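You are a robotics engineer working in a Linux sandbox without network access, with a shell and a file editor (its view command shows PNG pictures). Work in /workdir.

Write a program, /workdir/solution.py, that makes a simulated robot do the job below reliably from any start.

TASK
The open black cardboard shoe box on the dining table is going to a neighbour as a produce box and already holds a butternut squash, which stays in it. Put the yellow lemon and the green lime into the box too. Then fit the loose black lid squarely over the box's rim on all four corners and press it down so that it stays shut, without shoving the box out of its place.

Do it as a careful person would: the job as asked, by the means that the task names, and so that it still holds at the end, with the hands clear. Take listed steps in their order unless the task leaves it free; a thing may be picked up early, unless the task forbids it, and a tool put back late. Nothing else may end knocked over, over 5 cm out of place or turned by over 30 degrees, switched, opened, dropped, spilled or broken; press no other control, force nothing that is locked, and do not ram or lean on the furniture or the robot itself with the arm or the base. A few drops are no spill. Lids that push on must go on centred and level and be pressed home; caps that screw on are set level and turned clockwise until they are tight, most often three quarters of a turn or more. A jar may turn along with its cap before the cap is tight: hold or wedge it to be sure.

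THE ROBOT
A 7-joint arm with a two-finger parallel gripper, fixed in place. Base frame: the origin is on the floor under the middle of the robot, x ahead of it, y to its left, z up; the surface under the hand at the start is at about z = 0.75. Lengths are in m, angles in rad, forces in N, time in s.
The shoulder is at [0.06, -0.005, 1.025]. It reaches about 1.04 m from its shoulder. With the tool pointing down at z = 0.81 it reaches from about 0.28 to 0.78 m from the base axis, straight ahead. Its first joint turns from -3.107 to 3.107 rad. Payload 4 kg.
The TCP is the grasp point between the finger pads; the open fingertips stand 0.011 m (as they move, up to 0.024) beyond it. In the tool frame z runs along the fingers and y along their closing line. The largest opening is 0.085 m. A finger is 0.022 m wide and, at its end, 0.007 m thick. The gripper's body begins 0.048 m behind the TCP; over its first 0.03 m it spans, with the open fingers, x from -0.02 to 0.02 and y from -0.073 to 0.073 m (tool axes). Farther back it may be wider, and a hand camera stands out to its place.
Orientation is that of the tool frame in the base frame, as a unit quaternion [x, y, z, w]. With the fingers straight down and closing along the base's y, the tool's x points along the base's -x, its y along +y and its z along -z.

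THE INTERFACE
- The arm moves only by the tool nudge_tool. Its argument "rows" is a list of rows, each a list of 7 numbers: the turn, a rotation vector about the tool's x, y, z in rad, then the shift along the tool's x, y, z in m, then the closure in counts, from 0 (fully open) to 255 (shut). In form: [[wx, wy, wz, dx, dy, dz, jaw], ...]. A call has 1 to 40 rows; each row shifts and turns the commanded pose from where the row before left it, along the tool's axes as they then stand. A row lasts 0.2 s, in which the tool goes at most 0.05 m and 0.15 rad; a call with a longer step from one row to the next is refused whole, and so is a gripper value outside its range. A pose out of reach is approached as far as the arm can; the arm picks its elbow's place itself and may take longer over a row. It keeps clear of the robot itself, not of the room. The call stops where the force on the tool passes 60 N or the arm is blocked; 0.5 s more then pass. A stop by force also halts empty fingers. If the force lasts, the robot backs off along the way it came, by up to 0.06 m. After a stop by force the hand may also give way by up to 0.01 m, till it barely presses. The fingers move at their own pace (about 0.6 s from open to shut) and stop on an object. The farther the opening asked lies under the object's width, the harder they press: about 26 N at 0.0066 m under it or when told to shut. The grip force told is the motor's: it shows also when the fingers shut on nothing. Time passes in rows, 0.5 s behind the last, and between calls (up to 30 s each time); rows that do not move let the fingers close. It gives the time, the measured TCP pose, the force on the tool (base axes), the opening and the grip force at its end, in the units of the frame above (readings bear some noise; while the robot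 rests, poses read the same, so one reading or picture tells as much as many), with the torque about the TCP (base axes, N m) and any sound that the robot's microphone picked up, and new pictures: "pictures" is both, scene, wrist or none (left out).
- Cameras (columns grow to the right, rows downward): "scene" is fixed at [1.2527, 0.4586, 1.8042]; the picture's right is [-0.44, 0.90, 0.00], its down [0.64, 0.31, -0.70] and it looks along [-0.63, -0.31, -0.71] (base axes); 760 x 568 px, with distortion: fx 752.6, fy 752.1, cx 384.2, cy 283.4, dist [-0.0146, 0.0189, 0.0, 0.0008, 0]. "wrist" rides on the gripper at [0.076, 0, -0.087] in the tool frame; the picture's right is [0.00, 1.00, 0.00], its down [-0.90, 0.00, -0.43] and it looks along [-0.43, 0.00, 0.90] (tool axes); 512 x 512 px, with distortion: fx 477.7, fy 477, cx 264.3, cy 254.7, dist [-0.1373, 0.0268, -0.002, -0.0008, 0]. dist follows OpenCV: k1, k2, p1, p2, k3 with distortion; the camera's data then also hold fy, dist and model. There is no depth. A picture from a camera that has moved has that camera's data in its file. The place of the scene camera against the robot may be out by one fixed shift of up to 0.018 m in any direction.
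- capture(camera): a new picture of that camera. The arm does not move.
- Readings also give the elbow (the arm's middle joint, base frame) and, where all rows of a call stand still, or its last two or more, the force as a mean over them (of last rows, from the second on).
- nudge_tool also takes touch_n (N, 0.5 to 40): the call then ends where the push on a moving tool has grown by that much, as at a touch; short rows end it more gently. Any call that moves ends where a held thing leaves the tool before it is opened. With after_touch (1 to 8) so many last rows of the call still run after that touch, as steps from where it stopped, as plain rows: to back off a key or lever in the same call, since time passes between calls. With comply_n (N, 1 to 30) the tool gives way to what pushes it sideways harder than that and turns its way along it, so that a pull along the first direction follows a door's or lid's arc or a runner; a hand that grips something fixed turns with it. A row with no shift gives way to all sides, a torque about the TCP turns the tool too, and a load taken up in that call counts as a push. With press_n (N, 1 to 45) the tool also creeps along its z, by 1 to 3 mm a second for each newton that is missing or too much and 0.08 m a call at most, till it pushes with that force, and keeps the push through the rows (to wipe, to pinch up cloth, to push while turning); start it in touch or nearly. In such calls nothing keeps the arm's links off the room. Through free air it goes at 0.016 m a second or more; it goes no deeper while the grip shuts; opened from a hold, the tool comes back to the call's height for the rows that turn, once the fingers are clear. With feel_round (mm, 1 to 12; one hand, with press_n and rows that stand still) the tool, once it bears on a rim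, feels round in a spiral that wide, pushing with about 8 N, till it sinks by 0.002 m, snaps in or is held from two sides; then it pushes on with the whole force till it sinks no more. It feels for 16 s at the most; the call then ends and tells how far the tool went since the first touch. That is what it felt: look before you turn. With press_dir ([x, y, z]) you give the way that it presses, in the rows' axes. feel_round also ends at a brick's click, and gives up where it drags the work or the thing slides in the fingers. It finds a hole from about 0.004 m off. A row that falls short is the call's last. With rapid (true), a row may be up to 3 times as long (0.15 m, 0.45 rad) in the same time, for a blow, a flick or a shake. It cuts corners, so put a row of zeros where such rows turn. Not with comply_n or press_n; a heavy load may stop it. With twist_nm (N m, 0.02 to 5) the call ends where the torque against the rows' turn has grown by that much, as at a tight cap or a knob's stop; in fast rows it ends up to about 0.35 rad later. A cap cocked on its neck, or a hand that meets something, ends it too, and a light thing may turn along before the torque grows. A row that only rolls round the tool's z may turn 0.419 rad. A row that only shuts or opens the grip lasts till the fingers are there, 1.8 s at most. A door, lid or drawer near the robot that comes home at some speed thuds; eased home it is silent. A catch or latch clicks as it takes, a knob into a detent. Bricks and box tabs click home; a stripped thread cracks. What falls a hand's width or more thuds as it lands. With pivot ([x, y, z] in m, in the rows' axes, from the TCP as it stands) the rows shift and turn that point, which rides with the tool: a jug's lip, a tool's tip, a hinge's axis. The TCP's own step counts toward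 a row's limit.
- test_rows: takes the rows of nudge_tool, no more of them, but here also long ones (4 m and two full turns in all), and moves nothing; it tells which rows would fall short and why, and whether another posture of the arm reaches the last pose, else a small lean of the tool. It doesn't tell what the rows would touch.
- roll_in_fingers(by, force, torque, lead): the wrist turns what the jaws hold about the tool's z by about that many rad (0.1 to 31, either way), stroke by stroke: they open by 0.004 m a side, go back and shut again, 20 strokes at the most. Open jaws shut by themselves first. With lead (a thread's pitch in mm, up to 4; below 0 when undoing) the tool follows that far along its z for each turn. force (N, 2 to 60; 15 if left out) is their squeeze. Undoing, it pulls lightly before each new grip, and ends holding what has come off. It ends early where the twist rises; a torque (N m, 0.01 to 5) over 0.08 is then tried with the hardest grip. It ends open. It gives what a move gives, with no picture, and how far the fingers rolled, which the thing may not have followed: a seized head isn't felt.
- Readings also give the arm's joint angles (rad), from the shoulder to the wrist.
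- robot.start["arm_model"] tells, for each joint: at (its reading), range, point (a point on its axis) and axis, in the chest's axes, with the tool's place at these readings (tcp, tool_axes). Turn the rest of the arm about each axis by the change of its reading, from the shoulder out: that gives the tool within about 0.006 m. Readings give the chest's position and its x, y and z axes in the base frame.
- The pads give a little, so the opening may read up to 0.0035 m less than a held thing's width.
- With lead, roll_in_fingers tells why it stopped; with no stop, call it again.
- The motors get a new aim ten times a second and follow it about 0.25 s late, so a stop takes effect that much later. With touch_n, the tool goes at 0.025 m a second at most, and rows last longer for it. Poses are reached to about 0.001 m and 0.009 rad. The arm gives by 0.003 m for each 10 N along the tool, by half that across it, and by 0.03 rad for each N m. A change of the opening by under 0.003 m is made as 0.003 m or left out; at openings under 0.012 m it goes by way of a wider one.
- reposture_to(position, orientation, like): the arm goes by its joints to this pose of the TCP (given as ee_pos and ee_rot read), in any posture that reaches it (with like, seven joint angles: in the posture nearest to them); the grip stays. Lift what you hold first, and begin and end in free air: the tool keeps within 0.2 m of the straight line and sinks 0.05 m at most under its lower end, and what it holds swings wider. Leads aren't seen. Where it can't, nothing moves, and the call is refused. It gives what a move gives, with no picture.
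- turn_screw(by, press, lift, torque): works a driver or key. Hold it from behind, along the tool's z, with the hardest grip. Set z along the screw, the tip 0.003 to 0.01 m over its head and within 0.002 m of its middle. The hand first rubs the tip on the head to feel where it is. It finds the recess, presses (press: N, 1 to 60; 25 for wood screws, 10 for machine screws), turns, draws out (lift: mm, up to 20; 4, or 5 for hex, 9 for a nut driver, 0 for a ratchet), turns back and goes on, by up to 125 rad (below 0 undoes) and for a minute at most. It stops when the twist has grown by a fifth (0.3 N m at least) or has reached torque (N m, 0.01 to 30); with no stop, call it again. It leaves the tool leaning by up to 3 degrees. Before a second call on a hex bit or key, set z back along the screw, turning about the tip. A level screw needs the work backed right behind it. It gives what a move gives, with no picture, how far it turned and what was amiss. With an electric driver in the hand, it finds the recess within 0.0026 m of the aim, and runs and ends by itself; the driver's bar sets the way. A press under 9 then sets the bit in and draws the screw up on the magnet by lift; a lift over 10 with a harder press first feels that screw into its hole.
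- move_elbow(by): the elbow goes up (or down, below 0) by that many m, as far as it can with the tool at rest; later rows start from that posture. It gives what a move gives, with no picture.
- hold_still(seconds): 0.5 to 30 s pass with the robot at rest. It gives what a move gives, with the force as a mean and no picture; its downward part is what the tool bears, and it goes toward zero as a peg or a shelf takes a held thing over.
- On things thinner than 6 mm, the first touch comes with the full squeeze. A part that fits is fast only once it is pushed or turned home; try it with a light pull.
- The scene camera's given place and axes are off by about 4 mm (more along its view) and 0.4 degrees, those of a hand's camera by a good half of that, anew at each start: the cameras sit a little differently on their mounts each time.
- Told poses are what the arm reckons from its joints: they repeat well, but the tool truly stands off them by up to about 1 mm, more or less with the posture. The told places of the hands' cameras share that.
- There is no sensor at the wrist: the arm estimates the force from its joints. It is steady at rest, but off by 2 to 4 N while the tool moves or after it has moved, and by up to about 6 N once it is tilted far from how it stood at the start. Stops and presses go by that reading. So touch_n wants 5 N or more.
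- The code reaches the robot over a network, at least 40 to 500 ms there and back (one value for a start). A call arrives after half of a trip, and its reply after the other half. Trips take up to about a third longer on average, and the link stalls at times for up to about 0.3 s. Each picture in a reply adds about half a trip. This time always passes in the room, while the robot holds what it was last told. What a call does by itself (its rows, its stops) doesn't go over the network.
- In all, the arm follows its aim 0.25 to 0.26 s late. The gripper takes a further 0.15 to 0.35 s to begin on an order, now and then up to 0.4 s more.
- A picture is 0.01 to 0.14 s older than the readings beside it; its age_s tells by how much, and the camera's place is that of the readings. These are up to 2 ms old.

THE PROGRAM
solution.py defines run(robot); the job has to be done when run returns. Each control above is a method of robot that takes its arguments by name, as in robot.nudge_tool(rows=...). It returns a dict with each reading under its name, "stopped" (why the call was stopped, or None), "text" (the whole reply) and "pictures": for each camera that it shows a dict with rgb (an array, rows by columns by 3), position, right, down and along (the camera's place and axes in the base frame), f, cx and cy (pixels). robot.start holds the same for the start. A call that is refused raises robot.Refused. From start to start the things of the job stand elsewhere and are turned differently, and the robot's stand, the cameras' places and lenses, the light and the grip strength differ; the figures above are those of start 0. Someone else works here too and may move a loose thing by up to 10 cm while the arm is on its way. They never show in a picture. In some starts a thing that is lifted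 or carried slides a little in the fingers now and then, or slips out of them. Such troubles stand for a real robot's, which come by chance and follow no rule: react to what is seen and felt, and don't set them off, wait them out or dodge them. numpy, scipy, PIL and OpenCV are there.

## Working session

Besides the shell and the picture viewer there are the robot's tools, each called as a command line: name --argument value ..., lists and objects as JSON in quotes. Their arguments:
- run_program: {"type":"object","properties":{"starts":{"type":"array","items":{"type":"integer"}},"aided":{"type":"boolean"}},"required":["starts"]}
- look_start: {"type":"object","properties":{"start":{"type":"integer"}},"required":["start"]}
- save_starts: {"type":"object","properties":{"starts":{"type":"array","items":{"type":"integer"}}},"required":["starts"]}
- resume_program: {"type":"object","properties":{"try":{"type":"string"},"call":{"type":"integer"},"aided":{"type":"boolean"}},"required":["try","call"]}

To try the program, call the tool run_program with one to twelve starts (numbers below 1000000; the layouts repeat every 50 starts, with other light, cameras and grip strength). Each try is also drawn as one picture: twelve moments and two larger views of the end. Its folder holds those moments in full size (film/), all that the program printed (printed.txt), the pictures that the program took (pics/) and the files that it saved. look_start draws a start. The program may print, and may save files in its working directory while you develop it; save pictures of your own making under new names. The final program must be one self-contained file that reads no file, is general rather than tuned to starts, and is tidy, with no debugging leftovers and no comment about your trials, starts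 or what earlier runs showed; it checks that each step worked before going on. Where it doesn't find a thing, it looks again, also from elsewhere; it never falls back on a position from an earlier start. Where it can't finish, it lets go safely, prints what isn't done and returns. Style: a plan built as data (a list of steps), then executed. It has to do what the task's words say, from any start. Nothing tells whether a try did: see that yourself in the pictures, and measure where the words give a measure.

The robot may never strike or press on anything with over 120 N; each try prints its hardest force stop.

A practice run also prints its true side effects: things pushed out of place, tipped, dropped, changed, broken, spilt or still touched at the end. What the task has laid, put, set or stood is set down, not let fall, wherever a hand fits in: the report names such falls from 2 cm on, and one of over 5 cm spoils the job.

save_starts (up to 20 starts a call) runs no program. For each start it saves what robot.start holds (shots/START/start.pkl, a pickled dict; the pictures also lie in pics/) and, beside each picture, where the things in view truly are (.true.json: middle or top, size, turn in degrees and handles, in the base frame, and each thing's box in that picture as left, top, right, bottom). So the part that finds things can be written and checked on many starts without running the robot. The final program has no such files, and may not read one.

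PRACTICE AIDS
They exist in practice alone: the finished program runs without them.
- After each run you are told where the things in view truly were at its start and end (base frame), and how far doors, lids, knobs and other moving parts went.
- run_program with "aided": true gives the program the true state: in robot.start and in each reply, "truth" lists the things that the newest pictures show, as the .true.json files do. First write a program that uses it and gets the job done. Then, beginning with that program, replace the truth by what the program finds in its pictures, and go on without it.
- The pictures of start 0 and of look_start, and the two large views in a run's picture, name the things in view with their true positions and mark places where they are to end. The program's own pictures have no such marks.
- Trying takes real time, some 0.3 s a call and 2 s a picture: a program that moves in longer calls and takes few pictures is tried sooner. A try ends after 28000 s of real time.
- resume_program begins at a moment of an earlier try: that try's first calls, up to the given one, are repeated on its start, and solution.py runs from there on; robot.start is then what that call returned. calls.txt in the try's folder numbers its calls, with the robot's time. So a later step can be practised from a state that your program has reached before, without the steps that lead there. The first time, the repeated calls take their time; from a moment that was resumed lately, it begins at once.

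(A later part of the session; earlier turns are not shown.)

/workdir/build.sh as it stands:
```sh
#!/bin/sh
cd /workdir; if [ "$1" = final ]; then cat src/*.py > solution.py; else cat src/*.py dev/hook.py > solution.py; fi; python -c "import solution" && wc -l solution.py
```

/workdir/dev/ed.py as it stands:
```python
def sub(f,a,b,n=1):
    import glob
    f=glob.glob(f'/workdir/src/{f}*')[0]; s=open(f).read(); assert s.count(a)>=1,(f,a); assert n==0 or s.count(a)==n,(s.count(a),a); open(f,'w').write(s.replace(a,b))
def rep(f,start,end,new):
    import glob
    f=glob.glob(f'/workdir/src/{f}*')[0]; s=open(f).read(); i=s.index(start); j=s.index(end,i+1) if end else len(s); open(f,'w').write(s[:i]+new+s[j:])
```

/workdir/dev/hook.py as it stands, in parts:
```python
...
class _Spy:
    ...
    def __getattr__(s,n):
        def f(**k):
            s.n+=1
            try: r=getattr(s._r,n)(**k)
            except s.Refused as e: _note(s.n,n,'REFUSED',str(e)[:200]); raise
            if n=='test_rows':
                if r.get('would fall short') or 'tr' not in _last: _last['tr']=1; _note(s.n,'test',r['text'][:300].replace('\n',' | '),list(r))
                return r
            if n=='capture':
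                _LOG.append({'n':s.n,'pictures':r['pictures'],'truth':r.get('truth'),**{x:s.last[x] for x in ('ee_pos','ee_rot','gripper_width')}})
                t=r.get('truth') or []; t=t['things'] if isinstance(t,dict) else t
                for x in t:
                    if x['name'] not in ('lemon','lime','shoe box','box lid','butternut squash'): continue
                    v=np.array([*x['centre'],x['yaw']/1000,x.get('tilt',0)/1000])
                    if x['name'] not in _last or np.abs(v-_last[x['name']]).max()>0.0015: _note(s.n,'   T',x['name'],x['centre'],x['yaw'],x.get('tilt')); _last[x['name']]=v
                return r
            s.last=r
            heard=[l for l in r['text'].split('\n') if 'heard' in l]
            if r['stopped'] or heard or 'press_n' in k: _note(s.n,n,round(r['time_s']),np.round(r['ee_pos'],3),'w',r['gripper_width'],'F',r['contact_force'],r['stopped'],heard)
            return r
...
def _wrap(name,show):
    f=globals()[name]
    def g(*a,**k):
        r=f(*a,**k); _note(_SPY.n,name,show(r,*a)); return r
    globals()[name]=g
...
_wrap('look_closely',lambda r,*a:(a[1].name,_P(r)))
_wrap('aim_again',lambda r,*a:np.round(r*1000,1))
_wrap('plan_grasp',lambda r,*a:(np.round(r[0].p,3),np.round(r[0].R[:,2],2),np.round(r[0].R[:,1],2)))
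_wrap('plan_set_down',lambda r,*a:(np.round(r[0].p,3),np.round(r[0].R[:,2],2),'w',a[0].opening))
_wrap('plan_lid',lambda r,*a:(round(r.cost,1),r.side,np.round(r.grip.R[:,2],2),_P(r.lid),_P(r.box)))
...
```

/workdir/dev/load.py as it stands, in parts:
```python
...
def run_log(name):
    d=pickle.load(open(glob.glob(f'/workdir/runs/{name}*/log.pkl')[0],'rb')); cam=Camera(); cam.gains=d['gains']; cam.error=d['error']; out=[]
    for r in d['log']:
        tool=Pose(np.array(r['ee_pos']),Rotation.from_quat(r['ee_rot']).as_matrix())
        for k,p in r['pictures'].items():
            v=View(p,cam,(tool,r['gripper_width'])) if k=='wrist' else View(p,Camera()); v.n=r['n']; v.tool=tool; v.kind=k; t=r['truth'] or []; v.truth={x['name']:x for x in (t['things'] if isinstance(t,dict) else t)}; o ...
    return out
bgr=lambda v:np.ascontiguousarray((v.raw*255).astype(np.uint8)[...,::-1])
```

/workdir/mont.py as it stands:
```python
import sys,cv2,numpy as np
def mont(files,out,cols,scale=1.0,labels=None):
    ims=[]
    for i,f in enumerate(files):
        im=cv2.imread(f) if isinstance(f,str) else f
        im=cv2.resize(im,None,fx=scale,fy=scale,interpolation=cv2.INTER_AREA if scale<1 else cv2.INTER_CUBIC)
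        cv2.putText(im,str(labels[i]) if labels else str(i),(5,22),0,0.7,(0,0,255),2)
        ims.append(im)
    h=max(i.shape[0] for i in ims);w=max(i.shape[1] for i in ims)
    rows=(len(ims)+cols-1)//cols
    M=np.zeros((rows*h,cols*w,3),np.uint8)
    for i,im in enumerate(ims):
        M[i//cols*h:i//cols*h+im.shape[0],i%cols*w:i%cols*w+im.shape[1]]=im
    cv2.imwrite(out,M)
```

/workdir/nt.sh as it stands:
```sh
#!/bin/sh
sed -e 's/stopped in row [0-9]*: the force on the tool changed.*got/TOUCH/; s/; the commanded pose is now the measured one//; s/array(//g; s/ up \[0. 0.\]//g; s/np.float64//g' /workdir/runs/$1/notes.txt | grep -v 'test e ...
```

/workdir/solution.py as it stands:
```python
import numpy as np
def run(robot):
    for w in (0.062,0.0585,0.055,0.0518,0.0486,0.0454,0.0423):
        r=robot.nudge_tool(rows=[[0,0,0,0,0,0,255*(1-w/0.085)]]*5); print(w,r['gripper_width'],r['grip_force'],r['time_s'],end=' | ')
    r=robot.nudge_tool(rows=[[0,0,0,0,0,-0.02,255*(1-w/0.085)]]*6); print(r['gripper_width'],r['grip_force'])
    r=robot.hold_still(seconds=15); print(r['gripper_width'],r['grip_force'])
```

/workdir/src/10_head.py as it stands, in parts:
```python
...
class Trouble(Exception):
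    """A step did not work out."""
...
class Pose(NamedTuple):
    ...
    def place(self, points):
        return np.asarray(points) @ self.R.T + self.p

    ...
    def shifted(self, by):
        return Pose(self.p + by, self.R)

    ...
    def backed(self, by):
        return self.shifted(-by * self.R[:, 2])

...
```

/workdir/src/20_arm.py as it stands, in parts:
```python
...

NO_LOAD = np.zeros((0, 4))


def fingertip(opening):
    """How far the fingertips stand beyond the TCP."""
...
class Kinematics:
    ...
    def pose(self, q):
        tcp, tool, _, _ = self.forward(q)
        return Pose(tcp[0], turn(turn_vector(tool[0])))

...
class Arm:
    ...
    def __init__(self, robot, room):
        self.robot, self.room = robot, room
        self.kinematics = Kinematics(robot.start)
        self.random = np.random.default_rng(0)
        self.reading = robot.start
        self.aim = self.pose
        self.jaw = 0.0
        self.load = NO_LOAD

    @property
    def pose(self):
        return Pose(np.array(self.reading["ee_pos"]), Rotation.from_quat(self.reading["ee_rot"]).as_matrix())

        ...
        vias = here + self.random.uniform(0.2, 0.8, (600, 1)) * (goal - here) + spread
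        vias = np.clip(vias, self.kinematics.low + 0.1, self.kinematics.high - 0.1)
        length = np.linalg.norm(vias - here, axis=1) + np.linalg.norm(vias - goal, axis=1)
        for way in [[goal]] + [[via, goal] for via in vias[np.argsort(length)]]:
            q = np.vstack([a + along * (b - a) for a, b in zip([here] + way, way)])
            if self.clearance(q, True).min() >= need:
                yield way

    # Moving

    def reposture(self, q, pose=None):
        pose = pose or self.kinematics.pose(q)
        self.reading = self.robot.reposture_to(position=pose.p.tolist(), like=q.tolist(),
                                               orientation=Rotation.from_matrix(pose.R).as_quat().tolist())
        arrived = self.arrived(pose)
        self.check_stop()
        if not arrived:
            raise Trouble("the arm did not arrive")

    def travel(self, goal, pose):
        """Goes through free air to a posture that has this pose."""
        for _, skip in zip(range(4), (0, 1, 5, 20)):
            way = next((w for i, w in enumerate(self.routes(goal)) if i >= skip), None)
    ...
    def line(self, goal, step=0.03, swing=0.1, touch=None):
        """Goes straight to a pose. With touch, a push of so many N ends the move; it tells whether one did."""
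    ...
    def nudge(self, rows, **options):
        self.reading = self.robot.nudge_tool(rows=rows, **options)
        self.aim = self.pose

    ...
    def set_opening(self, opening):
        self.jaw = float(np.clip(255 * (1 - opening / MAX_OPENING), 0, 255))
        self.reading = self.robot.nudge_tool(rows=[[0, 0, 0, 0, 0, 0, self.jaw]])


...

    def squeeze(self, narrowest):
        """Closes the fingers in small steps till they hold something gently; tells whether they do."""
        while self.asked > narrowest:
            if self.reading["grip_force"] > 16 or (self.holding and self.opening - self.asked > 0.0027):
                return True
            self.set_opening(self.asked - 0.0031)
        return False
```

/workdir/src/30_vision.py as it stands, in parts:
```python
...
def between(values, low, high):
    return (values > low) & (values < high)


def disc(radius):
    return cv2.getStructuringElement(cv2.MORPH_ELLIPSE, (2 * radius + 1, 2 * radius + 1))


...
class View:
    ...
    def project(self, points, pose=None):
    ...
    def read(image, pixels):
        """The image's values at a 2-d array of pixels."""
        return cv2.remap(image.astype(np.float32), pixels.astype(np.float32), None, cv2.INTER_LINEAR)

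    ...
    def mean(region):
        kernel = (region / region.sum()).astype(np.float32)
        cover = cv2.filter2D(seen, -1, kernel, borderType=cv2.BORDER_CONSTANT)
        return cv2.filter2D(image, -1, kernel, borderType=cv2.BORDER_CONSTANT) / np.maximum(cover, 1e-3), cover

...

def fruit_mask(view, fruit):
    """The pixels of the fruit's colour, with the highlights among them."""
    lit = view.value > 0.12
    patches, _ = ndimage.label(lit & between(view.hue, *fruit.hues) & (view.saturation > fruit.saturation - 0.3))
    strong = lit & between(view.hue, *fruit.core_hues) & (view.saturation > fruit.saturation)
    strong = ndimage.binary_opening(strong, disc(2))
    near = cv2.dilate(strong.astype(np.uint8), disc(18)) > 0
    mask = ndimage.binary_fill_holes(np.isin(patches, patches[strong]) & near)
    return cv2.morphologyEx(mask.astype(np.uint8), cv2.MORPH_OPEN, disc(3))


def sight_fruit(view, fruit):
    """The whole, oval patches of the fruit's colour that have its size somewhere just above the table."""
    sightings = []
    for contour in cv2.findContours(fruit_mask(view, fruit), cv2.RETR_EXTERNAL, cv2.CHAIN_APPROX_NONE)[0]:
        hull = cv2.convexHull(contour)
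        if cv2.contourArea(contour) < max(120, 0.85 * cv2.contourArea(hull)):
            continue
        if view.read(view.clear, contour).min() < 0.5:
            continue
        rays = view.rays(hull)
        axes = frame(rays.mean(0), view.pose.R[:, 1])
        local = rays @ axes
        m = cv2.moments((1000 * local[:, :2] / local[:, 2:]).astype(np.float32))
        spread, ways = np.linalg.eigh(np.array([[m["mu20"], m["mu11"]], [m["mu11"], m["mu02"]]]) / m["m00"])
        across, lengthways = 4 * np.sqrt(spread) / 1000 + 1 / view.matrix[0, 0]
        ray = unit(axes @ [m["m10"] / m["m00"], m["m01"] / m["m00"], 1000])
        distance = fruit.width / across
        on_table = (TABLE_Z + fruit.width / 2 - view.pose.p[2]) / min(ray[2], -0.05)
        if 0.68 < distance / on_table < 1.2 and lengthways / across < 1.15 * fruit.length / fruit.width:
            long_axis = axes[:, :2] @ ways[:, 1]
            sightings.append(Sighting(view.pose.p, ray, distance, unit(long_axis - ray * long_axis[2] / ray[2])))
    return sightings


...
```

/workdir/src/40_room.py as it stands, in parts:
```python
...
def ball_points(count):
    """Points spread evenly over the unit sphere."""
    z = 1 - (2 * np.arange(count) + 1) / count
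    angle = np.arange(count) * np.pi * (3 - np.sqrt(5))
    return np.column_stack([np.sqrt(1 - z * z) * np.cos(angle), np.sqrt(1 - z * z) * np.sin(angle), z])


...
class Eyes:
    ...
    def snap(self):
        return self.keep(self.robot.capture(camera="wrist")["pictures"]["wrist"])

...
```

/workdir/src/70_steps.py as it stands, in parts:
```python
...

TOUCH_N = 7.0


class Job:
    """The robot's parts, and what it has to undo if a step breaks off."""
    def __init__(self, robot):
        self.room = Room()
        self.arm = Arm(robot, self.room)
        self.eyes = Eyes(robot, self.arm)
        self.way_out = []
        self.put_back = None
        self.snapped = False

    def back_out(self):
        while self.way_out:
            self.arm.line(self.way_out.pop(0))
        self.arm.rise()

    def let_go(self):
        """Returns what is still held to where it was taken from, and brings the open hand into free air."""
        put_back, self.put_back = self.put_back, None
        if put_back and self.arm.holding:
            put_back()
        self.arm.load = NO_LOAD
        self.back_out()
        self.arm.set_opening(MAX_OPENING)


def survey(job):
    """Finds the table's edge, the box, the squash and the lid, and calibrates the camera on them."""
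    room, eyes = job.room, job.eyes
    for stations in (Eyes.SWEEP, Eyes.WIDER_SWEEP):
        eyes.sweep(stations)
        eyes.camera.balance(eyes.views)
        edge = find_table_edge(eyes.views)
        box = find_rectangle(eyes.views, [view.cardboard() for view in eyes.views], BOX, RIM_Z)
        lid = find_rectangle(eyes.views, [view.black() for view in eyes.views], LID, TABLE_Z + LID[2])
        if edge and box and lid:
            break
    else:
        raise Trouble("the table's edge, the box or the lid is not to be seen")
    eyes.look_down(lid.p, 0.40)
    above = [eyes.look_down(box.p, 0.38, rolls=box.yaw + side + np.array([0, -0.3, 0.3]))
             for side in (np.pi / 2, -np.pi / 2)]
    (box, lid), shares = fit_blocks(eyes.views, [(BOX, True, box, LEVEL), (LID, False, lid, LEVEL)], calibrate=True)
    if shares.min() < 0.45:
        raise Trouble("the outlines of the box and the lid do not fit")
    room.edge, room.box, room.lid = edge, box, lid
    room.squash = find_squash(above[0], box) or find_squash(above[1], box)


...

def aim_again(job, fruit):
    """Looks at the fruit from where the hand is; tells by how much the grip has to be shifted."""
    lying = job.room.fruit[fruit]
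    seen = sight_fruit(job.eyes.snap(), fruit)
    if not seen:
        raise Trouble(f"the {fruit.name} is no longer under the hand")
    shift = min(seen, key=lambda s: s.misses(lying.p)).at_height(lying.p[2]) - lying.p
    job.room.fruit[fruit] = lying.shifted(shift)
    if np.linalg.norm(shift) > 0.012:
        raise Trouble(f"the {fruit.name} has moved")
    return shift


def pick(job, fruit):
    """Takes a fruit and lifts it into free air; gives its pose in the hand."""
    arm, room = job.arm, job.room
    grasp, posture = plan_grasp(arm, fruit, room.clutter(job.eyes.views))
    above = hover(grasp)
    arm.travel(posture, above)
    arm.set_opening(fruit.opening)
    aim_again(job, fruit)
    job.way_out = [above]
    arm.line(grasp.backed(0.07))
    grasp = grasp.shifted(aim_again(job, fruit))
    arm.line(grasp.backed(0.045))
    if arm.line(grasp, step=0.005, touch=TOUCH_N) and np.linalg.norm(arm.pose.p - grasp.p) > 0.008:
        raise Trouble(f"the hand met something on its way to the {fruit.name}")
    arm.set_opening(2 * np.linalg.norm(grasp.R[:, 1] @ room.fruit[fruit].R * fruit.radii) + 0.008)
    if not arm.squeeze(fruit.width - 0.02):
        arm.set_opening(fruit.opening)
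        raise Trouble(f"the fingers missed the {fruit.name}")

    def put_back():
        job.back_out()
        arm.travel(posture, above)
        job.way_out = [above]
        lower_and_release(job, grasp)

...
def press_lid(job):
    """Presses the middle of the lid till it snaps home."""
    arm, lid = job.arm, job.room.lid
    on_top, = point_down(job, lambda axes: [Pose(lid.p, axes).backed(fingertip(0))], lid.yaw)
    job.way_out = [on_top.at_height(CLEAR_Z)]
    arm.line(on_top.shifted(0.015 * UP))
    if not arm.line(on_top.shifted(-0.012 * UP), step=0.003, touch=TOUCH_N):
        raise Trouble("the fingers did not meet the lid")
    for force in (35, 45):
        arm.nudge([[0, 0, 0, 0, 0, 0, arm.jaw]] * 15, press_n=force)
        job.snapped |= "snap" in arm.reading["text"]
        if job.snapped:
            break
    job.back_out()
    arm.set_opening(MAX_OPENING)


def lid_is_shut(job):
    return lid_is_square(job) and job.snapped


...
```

```bash
cd /workdir; cat > /tmp/e.py <<'E'
exec(open('/workdir/dev/ed.py').read())
rep('20','    def squeeze(',None,'''    def squeeze(self):
        """Closes the fingers in small steps till they hold a fruit without bruising it; tells whether they do."""
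        while self.asked > 0.03:
            if self.reading["grip_force"] >= GENTLE_N:
                return True
            self.set_opening(self.asked - 0.0031)
        return False
''')
sub('20','''        self.reading = self.robot.nudge_tool(rows=[[0, 0, 0, 0, 0, 0, self.jaw]])
''','''        self.note(self.robot.nudge_tool(rows=[[0, 0, 0, 0, 0, 0, self.jaw]] * 5))
''')
sub('20','''        self.reading = self.robot.nudge_tool(rows=rows, **options)
''','''        self.note(self.robot.nudge_tool(rows=rows, **options))
''')
sub('20','''        self.reading = self.robot.reposture_to(position=pose.p.tolist(), like=q.tolist(),
                                               orientation=Rotation.from_matrix(pose.R).as_quat().tolist())
''','''        self.note(self.robot.reposture_to(position=pose.p.tolist(), like=q.tolist(),
                                          orientation=Rotation.from_matrix(pose.R).as_quat().tolist()))
''')
sub('20','''    # Moving

''','''    # Moving

    def note(self, reading):
        self.reading = reading
        self.heard_snap |= "snap" in reading["text"]

''')
sub('20','''        self.load = NO_LOAD
''','''        self.load = NO_LOAD
        self.heard_snap = False
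''')
sub('20','NO_LOAD = np.zeros((0, 4))\n','NO_LOAD = np.zeros((0, 4))\nGENTLE_N = 10.0\nTOUCH_N = 7.0\n')
sub('70','TOUCH_N = 7.0\n\n\n','')
sub('70','        self.snapped = False\n','')
sub('70','''        arm.nudge([[0, 0, 0, 0, 0, 0, arm.jaw]] * 15, press_n=force)
        job.snapped |= "snap" in arm.reading["text"]
        if job.snapped:
''','''        arm.nudge([[0, 0, 0, 0, 0, 0, arm.jaw]] * 15, press_n=force)
        if arm.heard_snap:
''')
sub('70','and job.snapped','and job.arm.heard_snap')
sub('70','squeeze(fruit.width - 0.02)','squeeze()',2)
rep('70','    def let_go(','def survey','''    def let_go(self):
        """Returns what is still held to where it was taken from, and brings the open hand into free air."""
        put_back, self.put_back = self.put_back, None
        if put_back and self.arm.squeeze():
            put_back()
        self.arm.load = NO_LOAD
        self.back_out()
        self.arm.set_opening(MAX_OPENING)


''')
rep('70','def aim_again','def pick','''def check_unmoved(job, fruit):
    """Makes sure, from where the hand is, that the fruit still lies where it was measured."""
    view = job.eyes.snap()
    body = job.room.fruit[fruit].place(0.75 * fruit.radii * ball_points(300))
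    sight_lines = body + np.linspace(0.1, 1, 40)[:, None, None] * (view.pose.p - body)
    pixels = view.project(body)[None]
    in_sight = (job.room.gap(sight_lines).min(0) > 0.002) & (view.read(view.clear, pixels)[0] > 0.9)
    if in_sight.sum() > 40 and view.read(fruit_mask(view, fruit), pixels)[0, in_sight].mean() < 0.85:
        raise Trouble(f"the {fruit.name} is no longer where it was")


''')
sub('70','''    aim_again(job, fruit)
    job.way_out = [above]
    arm.line(grasp.backed(0.07))
    grasp = grasp.shifted(aim_again(job, fruit))
    arm.line(grasp.backed(0.045))
''','''    check_unmoved(job, fruit)
    job.way_out = [above]
    arm.line(grasp.backed(0.06))
    check_unmoved(job, fruit)
''')
rep('30','def fruit_mask','def sight_fruit','''def fruit_mask(view, fruit):
    """The pixels of the fruit's colour, with the highlights among them."""
    coloured = between(view.hue, *fruit.hues) & (view.saturation > fruit.saturation - 0.33) & (view.value > 0.12)
    strong = coloured & between(view.hue, *fruit.core_hues) & (view.saturation > fruit.saturation)
    strong = ndimage.binary_opening(strong, disc(2))
    near = ndimage.distance_transform_edt(~strong) < 18
    patches, _ = ndimage.label(coloured & (near | (view.value > 0.92)))
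    mask = ndimage.binary_fill_holes(np.isin(patches, patches[strong]))
    return cv2.morphologyEx(mask.astype(np.uint8), cv2.MORPH_OPEN, disc(3))


''')
s=open('/workdir/dev/hook.py').read()
s=s.replace("_wrap('aim_again',lambda r,*a:np.round(r*1000,1))\n","")
s=s.replace("str(e)[:200]); raise","str(e)[:200],np.round(s.last['joint angles'],2),np.round(k.get('like',0),2),np.round(s.last['ee_pos'],2),np.round(k.get('position',0),2)); raise")
s=s.replace("if r.get('would fall short') or 'tr' not in _last:","if 'every row is in reach' not in r['text']:")
s=s.replace("'w',a[0].opening))","'w',a[0].opening,a[0].reading['grip_force']))")
open('/workdir/dev/hook.py','w').write(s)
E
python /tmp/e.py; ./build.sh; python dev/t2.py 2>&1 | grep -E 'lemon|lime|Error' | cut -c1-110
```

```text
1585 solution.py
      lemon 6 false 0 [ 1.8  1.8 -1.4] 1.8 yaw 0 [0.94 0.92 0.94 0.95 0.99 0.94]
      lime 8 false 0 [ 0.3  0.2 -0.2] 1.1 yaw 1 [0.91 0.9  0.91 0.92 0.92 0.93 0.91 1.02]
NameError: name 'clutter_heights' is not defined. Did you mean: 'corner_heights'?
```

```bash
cd /workdir; sed -i '/clutter_heights/d; /^mont/d' dev/t2.py; python dev/t2.py 2>&1 | grep -E 'lemon|Error' | cut -c1-110
```

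```text
      lemon 6 false 0 [ 1.8  1.8 -1.4] 1.8 yaw 0 [0.94 0.92 0.94 0.95 0.99 0.94]
      lemon 4 false 0 [-0.2 -4.8 -0.8] 1.4 yaw -3 [0.96 0.93 0.95 0.94]
      lemon 6 false 0 [ 4.4 -1.4  0.4] 1.6 yaw 0 [0.95 0.94 0.95 0.95 0.97 1.03]
      lemon 6 false 0 [-0.9  0.6 -2.2] 0.8 yaw -4 [0.94 0.94 0.97 0.95 0.95 1.06]
AttributeError: 'NoneType' object has no attribute 'p'
```

run_program --starts '[24,10,37,19,49,7]' --aided true

```text
start 24: the program ran to its end; ended at 337 s after 195 calls; force stops 0; side effects: none; picture: runs/019_start24/film.png
truly, at the start (base frame, m): lemon middle [0.919, -0.119, 0.778], turned -98.0 degrees; shoe box middle [0.6, 0.06, 0.808], turned -90.0 degrees; lime middle [0.789, 0.07, 0.773], turned -148.0 degrees
truly, at the end (base frame, m): shoe box middle [0.601, 0.059, 0.808], turned -90.0 degrees; box lid middle [0.601, 0.059, 0.853], turned -90.0 degrees
truly, parts that move: dial turns from 0 (shut) to 355 (open) degrees: 0 at the start, 0 to 0 on the way, 0 at the end
The lemon and the lime are in the box, and its lid is shut.

start 10: the program ran to its end; ended at 408 s after 261 calls; force stops 0; side effects: none; picture: runs/019_start10/film.png
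truly, at the start (base frame, m): lemon middle [0.831, -0.064, 0.778], turned 2.0 degrees; shoe box middle [0.5, 0.11, 0.808], turned -90.0 degrees; lime middle [0.648, 0.074, 0.773], turned -177.0 degrees; napkin middle [0.52, -0.171, 0.752], its own corners [[0.63, -0.079, 0.751], [0.623, -0.078, 0.752], [0.625, -0.086, 0.753], [0.627, -0.089, 0.754]], 26% lying open
truly, at the end (base frame, m): lemon middle [0.48, 0.053, 0.782], turned -176.0 degrees; shoe box middle [0.518, 0.098, 0.808], turned -88.0 degrees; box lid middle [0.502, 0.1, 0.882], turned -89.0 degrees; butternut squash middle [0.553, 0.098, 0.804], turned -87.0 degrees
truly, parts that move: dial turns from 0 (shut) to 355 (open) degrees: 0 at the start, 0 to 0 on the way, 0 at the end
Not done: fit the lid over all four corners; press the lid shut

start 37: the program ran to its end; ended at 430 s after 266 calls; force stops 0; side effects: none; picture: runs/019_start37/film.png
truly, at the start (base frame, m): lemon middle [0.918, -0.056, 0.778], turned 19.0 degrees; shoe box middle [0.6, 0.11, 0.808], turned -90.0 degrees; lime middle [0.749, 0.119, 0.773], turned 108.0 degrees; box lid middle [0.5, 0.44, 0.768], turned 180.0 degrees
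truly, at the end (base frame, m): shoe box middle [0.62, 0.11, 0.808], turned -90.0 degrees; box lid middle [0.599, 0.11, 0.866], turned -90.0 degrees; butternut squash middle [0.655, 0.109, 0.804], turned -89.0 degrees
truly, parts that move: dial turns from 0 (shut) to 355 (open) degrees: 0 at the start, 0 to 0 on the way, 0 at the end
Not done: fit the lid over all four corners; press the lid shut

start 19: the program ran to its end; ended at 483 s after 307 calls; force stops 0; side effects: none; picture: runs/019_start19/film.png
truly, at the start (base frame, m): lemon middle [0.879, -0.043, 0.778], turned 23.0 degrees; shoe box middle [0.6, 0.16, 0.808], turned -90.0 degrees; lime middle [0.744, 0.09, 0.773], turned 8.0 degrees; butternut squash middle [0.635, 0.158, 0.804], turned -90.0 degrees
truly, at the end (base frame, m): shoe box middle [0.616, 0.16, 0.808], turned -89.0 degrees; box lid middle [0.597, 0.159, 0.866], turned -89.0 degrees; butternut squash middle [0.651, 0.159, 0.804], turned -89.0 degrees
truly, parts that move: dial turns from 0 (shut) to 355 (open) degrees: 0 at the start, 0 to 0 on the way, 0 at the end
put the lemon into the box: the arm was stopped (stopped in row 2: the held thing left the tool; the commanded pose is now the measured one)
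Not done: fit the lid over all four corners; press the lid shut

start 49: the program ran to its end; ended at 333 s after 194 calls; force stops 0; side effects: none; picture: runs/019_start49/film.png
truly, at the start (base frame, m): lemon middle [0.673, -0.071, 0.778], turned 36.0 degrees; shoe box middle [0.45, 0.11, 0.808], turned -90.0 degrees; lime middle [0.778, 0.247, 0.773], turned 140.0 degrees; butternut squash middle [0.485, 0.108, 0.804], turned -90.0 degrees; napkin middle [0.47, -0.171, 0.752], its own corners [[0.58, -0.079, 0.751], [0.573, -0.078, 0.752], [0.575, -0.086, 0.753], [0.577, -0.089, 0.754]], 26% lying open
truly, at the end (base frame, m): shoe box middle [0.451, 0.11, 0.808], turned -90.0 degrees; box lid middle [0.451, 0.109, 0.853], turned -90.0 degrees
truly, parts that move: dial turns from 0 (shut) to 355 (open) degrees: 0 at the start, 0 to 0 on the way, 0 at the end
The lemon and the lime are in the box, and its lid is shut.

start 7: the program ran to its end; ended at 247 s after 143 calls; force stops 0; side effects: none; picture: runs/019_start7/film.png
truly, at the start (base frame, m): lemon middle [0.829, -0.093, 0.778], turned -85.0 degrees; shoe box middle [0.5, 0.16, 0.808], turned -90.0 degrees; lime middle [0.821, 0.291, 0.773], turned -108.0 degrees
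truly, at the end (base frame, m): lemon middle [0.45, 0.082, 0.782], turned 24.0 degrees; shoe box middle [0.5, 0.16, 0.808], turned -90.0 degrees; lime middle [0.432, 0.201, 0.778], turned 58.0 degrees; box lid middle [0.646, 0.194, 0.872], turned 9.0 degrees; butternut squash middle [0.535, 0.158, 0.804], turned -90.0 degrees; hen shaker middle [0.7, 0.27, 0.784], turned -80.0 degrees
truly, parts that move: dial turns from 0 (shut) to 355 (open) degrees: 0 at the start, 0 to 0 on the way, 0 at the end
lay the lid on the box: the arm was stopped (stopped in row 11: the held thing left the tool; the commanded pose is now the measured one)
Traceback (most recent call last):
  File "solution.py", line 1583, in run
    try: _run(_SPY)
         ~~~~^^^^^^
  File "solution.py", line 1532, in run
    if not carry_out(job, step):
           ~~~~~~~~~^^^^^^^^^^^
  File "solution.py", line 1580, in carry_out
    r=_carry(job,step); _note(_SPY.n,'==',step.goal,r,round(job.arm.reading['time_s'])); return r
  File "solution.py", line 1520, in carry_out
    step.action(job, *step.things)
    ~~~~~~~~~~~^^^^^^^^^^^^^^^^^^^
  File "solution.py", line 1351, in lay_lid
    measure_lid(job)
    ~~~~~~~~~~~^^^^^
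  File "solution.py", line 1327, in measure_lid
    views += eyes.sweep(stations) or [eyes.look_down(room.lid.p, 0.50)]
                                                     ^^^^^^^^^^
AttributeError: 'NoneType' object has no attribute 'p'
```

```bash
cd /workdir; for s in 10 37 19 7; do echo "--- $s"; ./nt.sh 019_start$s 150| sed -n '/plan_lid/,$p' | grep -v 'T lemon\|T lime\|T butter' | head -12; done; ./nt.sh 019_start19 | grep -B3 -A6 'left the'; grep -h REFUSED runs/019*/notes.txt
```

```text
--- 10
111 plan_lid ((17.6), 1, [1., 0., 0.]), '[0.4013 0.4398 0.786 ] yaw -0.0', '[0.5014 0.1085 0.866 ] yaw 90.0')
130    T box lid [0.401, 0.44, 0.988] -180.0 4
142    T box lid [0.491, 0.116, 0.927] -90.0 12
169    T shoe box [0.501, 0.102, 0.808] -89.0 0
169    T box lid [0.488, 0.107, 0.882] -88.0 12
169 see_lid_on_box ('[0.4893 0.1066 0.9016] yaw 90.9 up [-7.4  3.4]', [54., 29., 34.,  9.]))
169 == lay the lid on the box True 283
186    T shoe box [0.514, 0.103, 0.808] -88.0 0
186    T box lid [0.51, 0.107, 0.883] -88.0 11
186 see_lid_on_box ('[0.5085 0.1084 0.9008] yaw 91.6 up [-9.4  5.8]', [64., 32., 30., -2.]))
201    T shoe box [0.514, 0.101, 0.808] -88.0 0
201    T box lid [0.509, 0.104, 0.883] -89.0 11
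--- 37
121 plan_lid ((10.8), 1, [1., 0., 0.]), '[0.5027 0.44   0.786 ] yaw -0.1', '[0.6022 0.1091 0.866 ] yaw 89.9')
140    T box lid [0.501, 0.44, 0.999] -180.0 0
152    T box lid [0.592, 0.12, 0.94] -90.0 8
175    T box lid [0.593, 0.112, 0.883] -90.0 12
175 see_lid_on_box ('[0.5928 0.114  0.9   ] yaw 89.9 up [-9.   6.2]', [63., 32., 28., -3.]))
175 == lay the lid on the box True 297
191    T shoe box [0.606, 0.11, 0.808] -90.0 0
191    T box lid [0.603, 0.11, 0.867] -90.0 10
191 see_lid_on_box ('[0.6024 0.1101 0.8847] yaw 89.8 up [-8.4  0.4]', [30.,  1., 28., -1.]))
206    T shoe box [0.617, 0.11, 0.808] -89.0 0
206    T box lid [0.613, 0.11, 0.867] -89.0 10
206 see_lid_on_box ('[0.6124 0.1103 0.8848] yaw 90.5 up [-8.7  0.2]', [31.,  0., 29., -1.]))
--- 19
162 plan_lid ((10.0), 1, [1., 0., 0.]), '[0.501  0.4907 0.786 ] yaw -0.0', '[0.6013 0.1604 0.866 ] yaw 90.0')
182    T box lid [0.5, 0.489, 0.999] -180.0 0
194    T box lid [0.591, 0.17, 0.94] -90.0 9
217    T box lid [0.592, 0.163, 0.882] -90.0 12
217 see_lid_on_box ('[0.5908 0.1668 0.9002] yaw 90.2 up [-9.6  6.6]', [65., 32., 28., -5.]))
217 == lay the lid on the box True 361
232    T shoe box [0.605, 0.159, 0.808] -90.0 0
232    T box lid [0.602, 0.159, 0.867] -90.0 10
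232 see_lid_on_box ('[0.6015 0.1617 0.8851] yaw 90.4 up [-8.9  0.6]', [32.,  2., 29., -2.]))
247    T shoe box [0.616, 0.16, 0.808] -89.0 0
247    T box lid [0.612, 0.16, 0.867] -89.0 10
247 see_lid_on_box ('[0.6119 0.1618 0.8852] yaw 90.8 up [-9.   0.4]', [32.,  1., 29., -2.]))
--- 7
121 plan_lid ((16.9), 1, [1., 0., 0.]), '[0.3983 0.4907 0.786 ] yaw -0.0', '[0.4984 0.1596 0.866 ] yaw 90.0')
137 nudge_tool 237 [0.236 0.53  0.981] w 0.0105 F [3.9, -1.1, 1.4] stopped in row 11: the held thing left the tool []
139 reposture_to REFUSED it found no way there; nothing moved [ 1.78  1.05 -0.07  1.48 -1.73 -1.76  2.16] [ 1.78  0.46  0.44  1.52 -2.2  -1.55  2.06] 
141 reposture_to 244 [0.413 0.207 1.266] w 0.0853 F [0.9, -1.2, 0.0] None ['heard: thud']
143    T box lid [0.646, 0.194, 0.872] 9.0 145
30 == find the box, the squash and the lid True 56
39 look_closely ('lemon', '[ 0.8837 -0.0415  0.7785] yaw -156.7')
39 plan_grasp ([ 0.882, -0.042,  0.783]), [ 0.42,  0.17, -0.89]), [ 0.38, -0.93,  0.  ]))
54 nudge_tool 96 [ 0.879 -0.043  0.787] w 0.0568 F [-0.7, -0.8, -3.5] stopped in row 2: the held thing left the tool []
63 nudge_tool 110 [ 0.88  -0.042  0.787] w 0.0551 F [-1.0, -0.7, -1.5] TOUCH []
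76 look_closely ('lemon', '[ 0.8829 -0.0412  0.7785] yaw -155.9')
76 plan_grasp ([ 0.882, -0.042,  0.781]), [ 0.4 ,  0.15, -0.9 ]), [ 0.38, -0.92,  0.01]))
89 nudge_tool 150 [ 0.881 -0.042  0.782] w 0.058 F [-1.0, -0.8, -1.8] stopped in row 5: the held thing left the tool []
95 plan_set_down ([0.56 , 0.084, 0.788]), [ 0.04,  0.01, -1.  ]), 'w', 0.0548, 12.2)
102 nudge_tool 174 [0.561 0.084 0.788] w 0.0548 F [0.6, 0.3, -0.2] TOUCH []
111    T lemon [0.569, 0.07, 0.782] 170.0 27
113 look_closely ('lemon', '[0.5728 0.0728 0.7785] yaw 168.2')
113 == put the lemon into the box True 189
120 look_closely ('lime', '[0.7477 0.0904 0.7735] yaw -169.7')
139 reposture_to REFUSED it found no way there; nothing moved [ 1.78  1.05 -0.07  1.48 -1.73 -1.76  2.16] [ 1.78  0.46  0.44  1.52 -2.2  -1.55  2.06] [0.24 0.53 0.98] [0.36 0.36 1.16]
```

View /workdir/runs/019_start7/film.png

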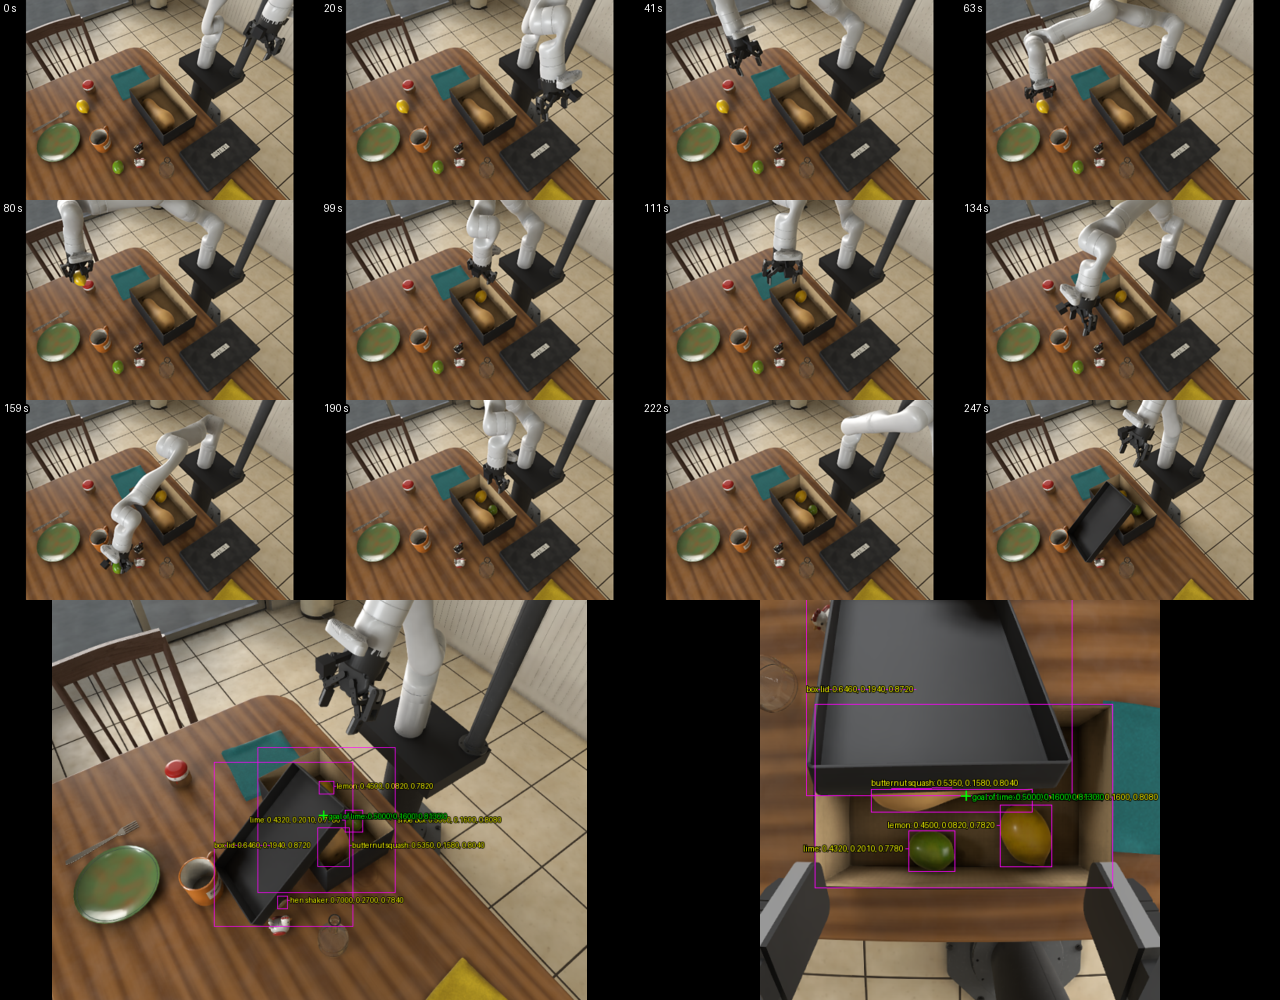

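```bash
cd /workdir; cat > dev/t3.py <<'E'
exec(open('dev/load.py').read())
ims=[];lab=[]
for run in ('019_start7','019_start10','019_start37'):
    V=[v for v in run_log(run) if abs(v.tool.R[2,2])<0.3][1:]
    for v in V: ims.append(bgr(v)); lab.append(f'{run[4:]} {v.n}')
mont(ims,'v/a.png',5,0.6,lab)
E
python dev/t3.py; grep -n . runs/019_start7/calls.txt | sed -n '124,138p' | cut -d: -f2 | tr '\n' ';'; echo; sed -n '118,131p' runs/019_start10/calls.txt | tr '\n' ';'
```

```text
124 222.1 s reposture_to;125 225.2 s reposture_to;126 225.3 s test_rows;127 227.6 s nudge_tool;128 227.8 s capture;129 228.0 s test_rows;130 229.4 s nudge_tool;131 229.6 s capture;132 232.1 s nudge_tool;133 232.3 s capture;134 232.5 s test_rows;135 234.1 s nudge_tool;136 234.4 s test_rows;137 236.9 s nudge_tool;138 239.6 s nudge_tool;
118 215.9 s test_rows;119 218.1 s nudge_tool;120 218.3 s capture;121 218.5 s test_rows;122 220.1 s nudge_tool;123 220.2 s capture;124 222.9 s nudge_tool;125 223.1 s capture;126 223.3 s test_rows;127 224.9 s nudge_tool;128 225.1 s test_rows;129 227.9 s nudge_tool;130 228.0 s capture;131 230.4 s reposture_to;
```

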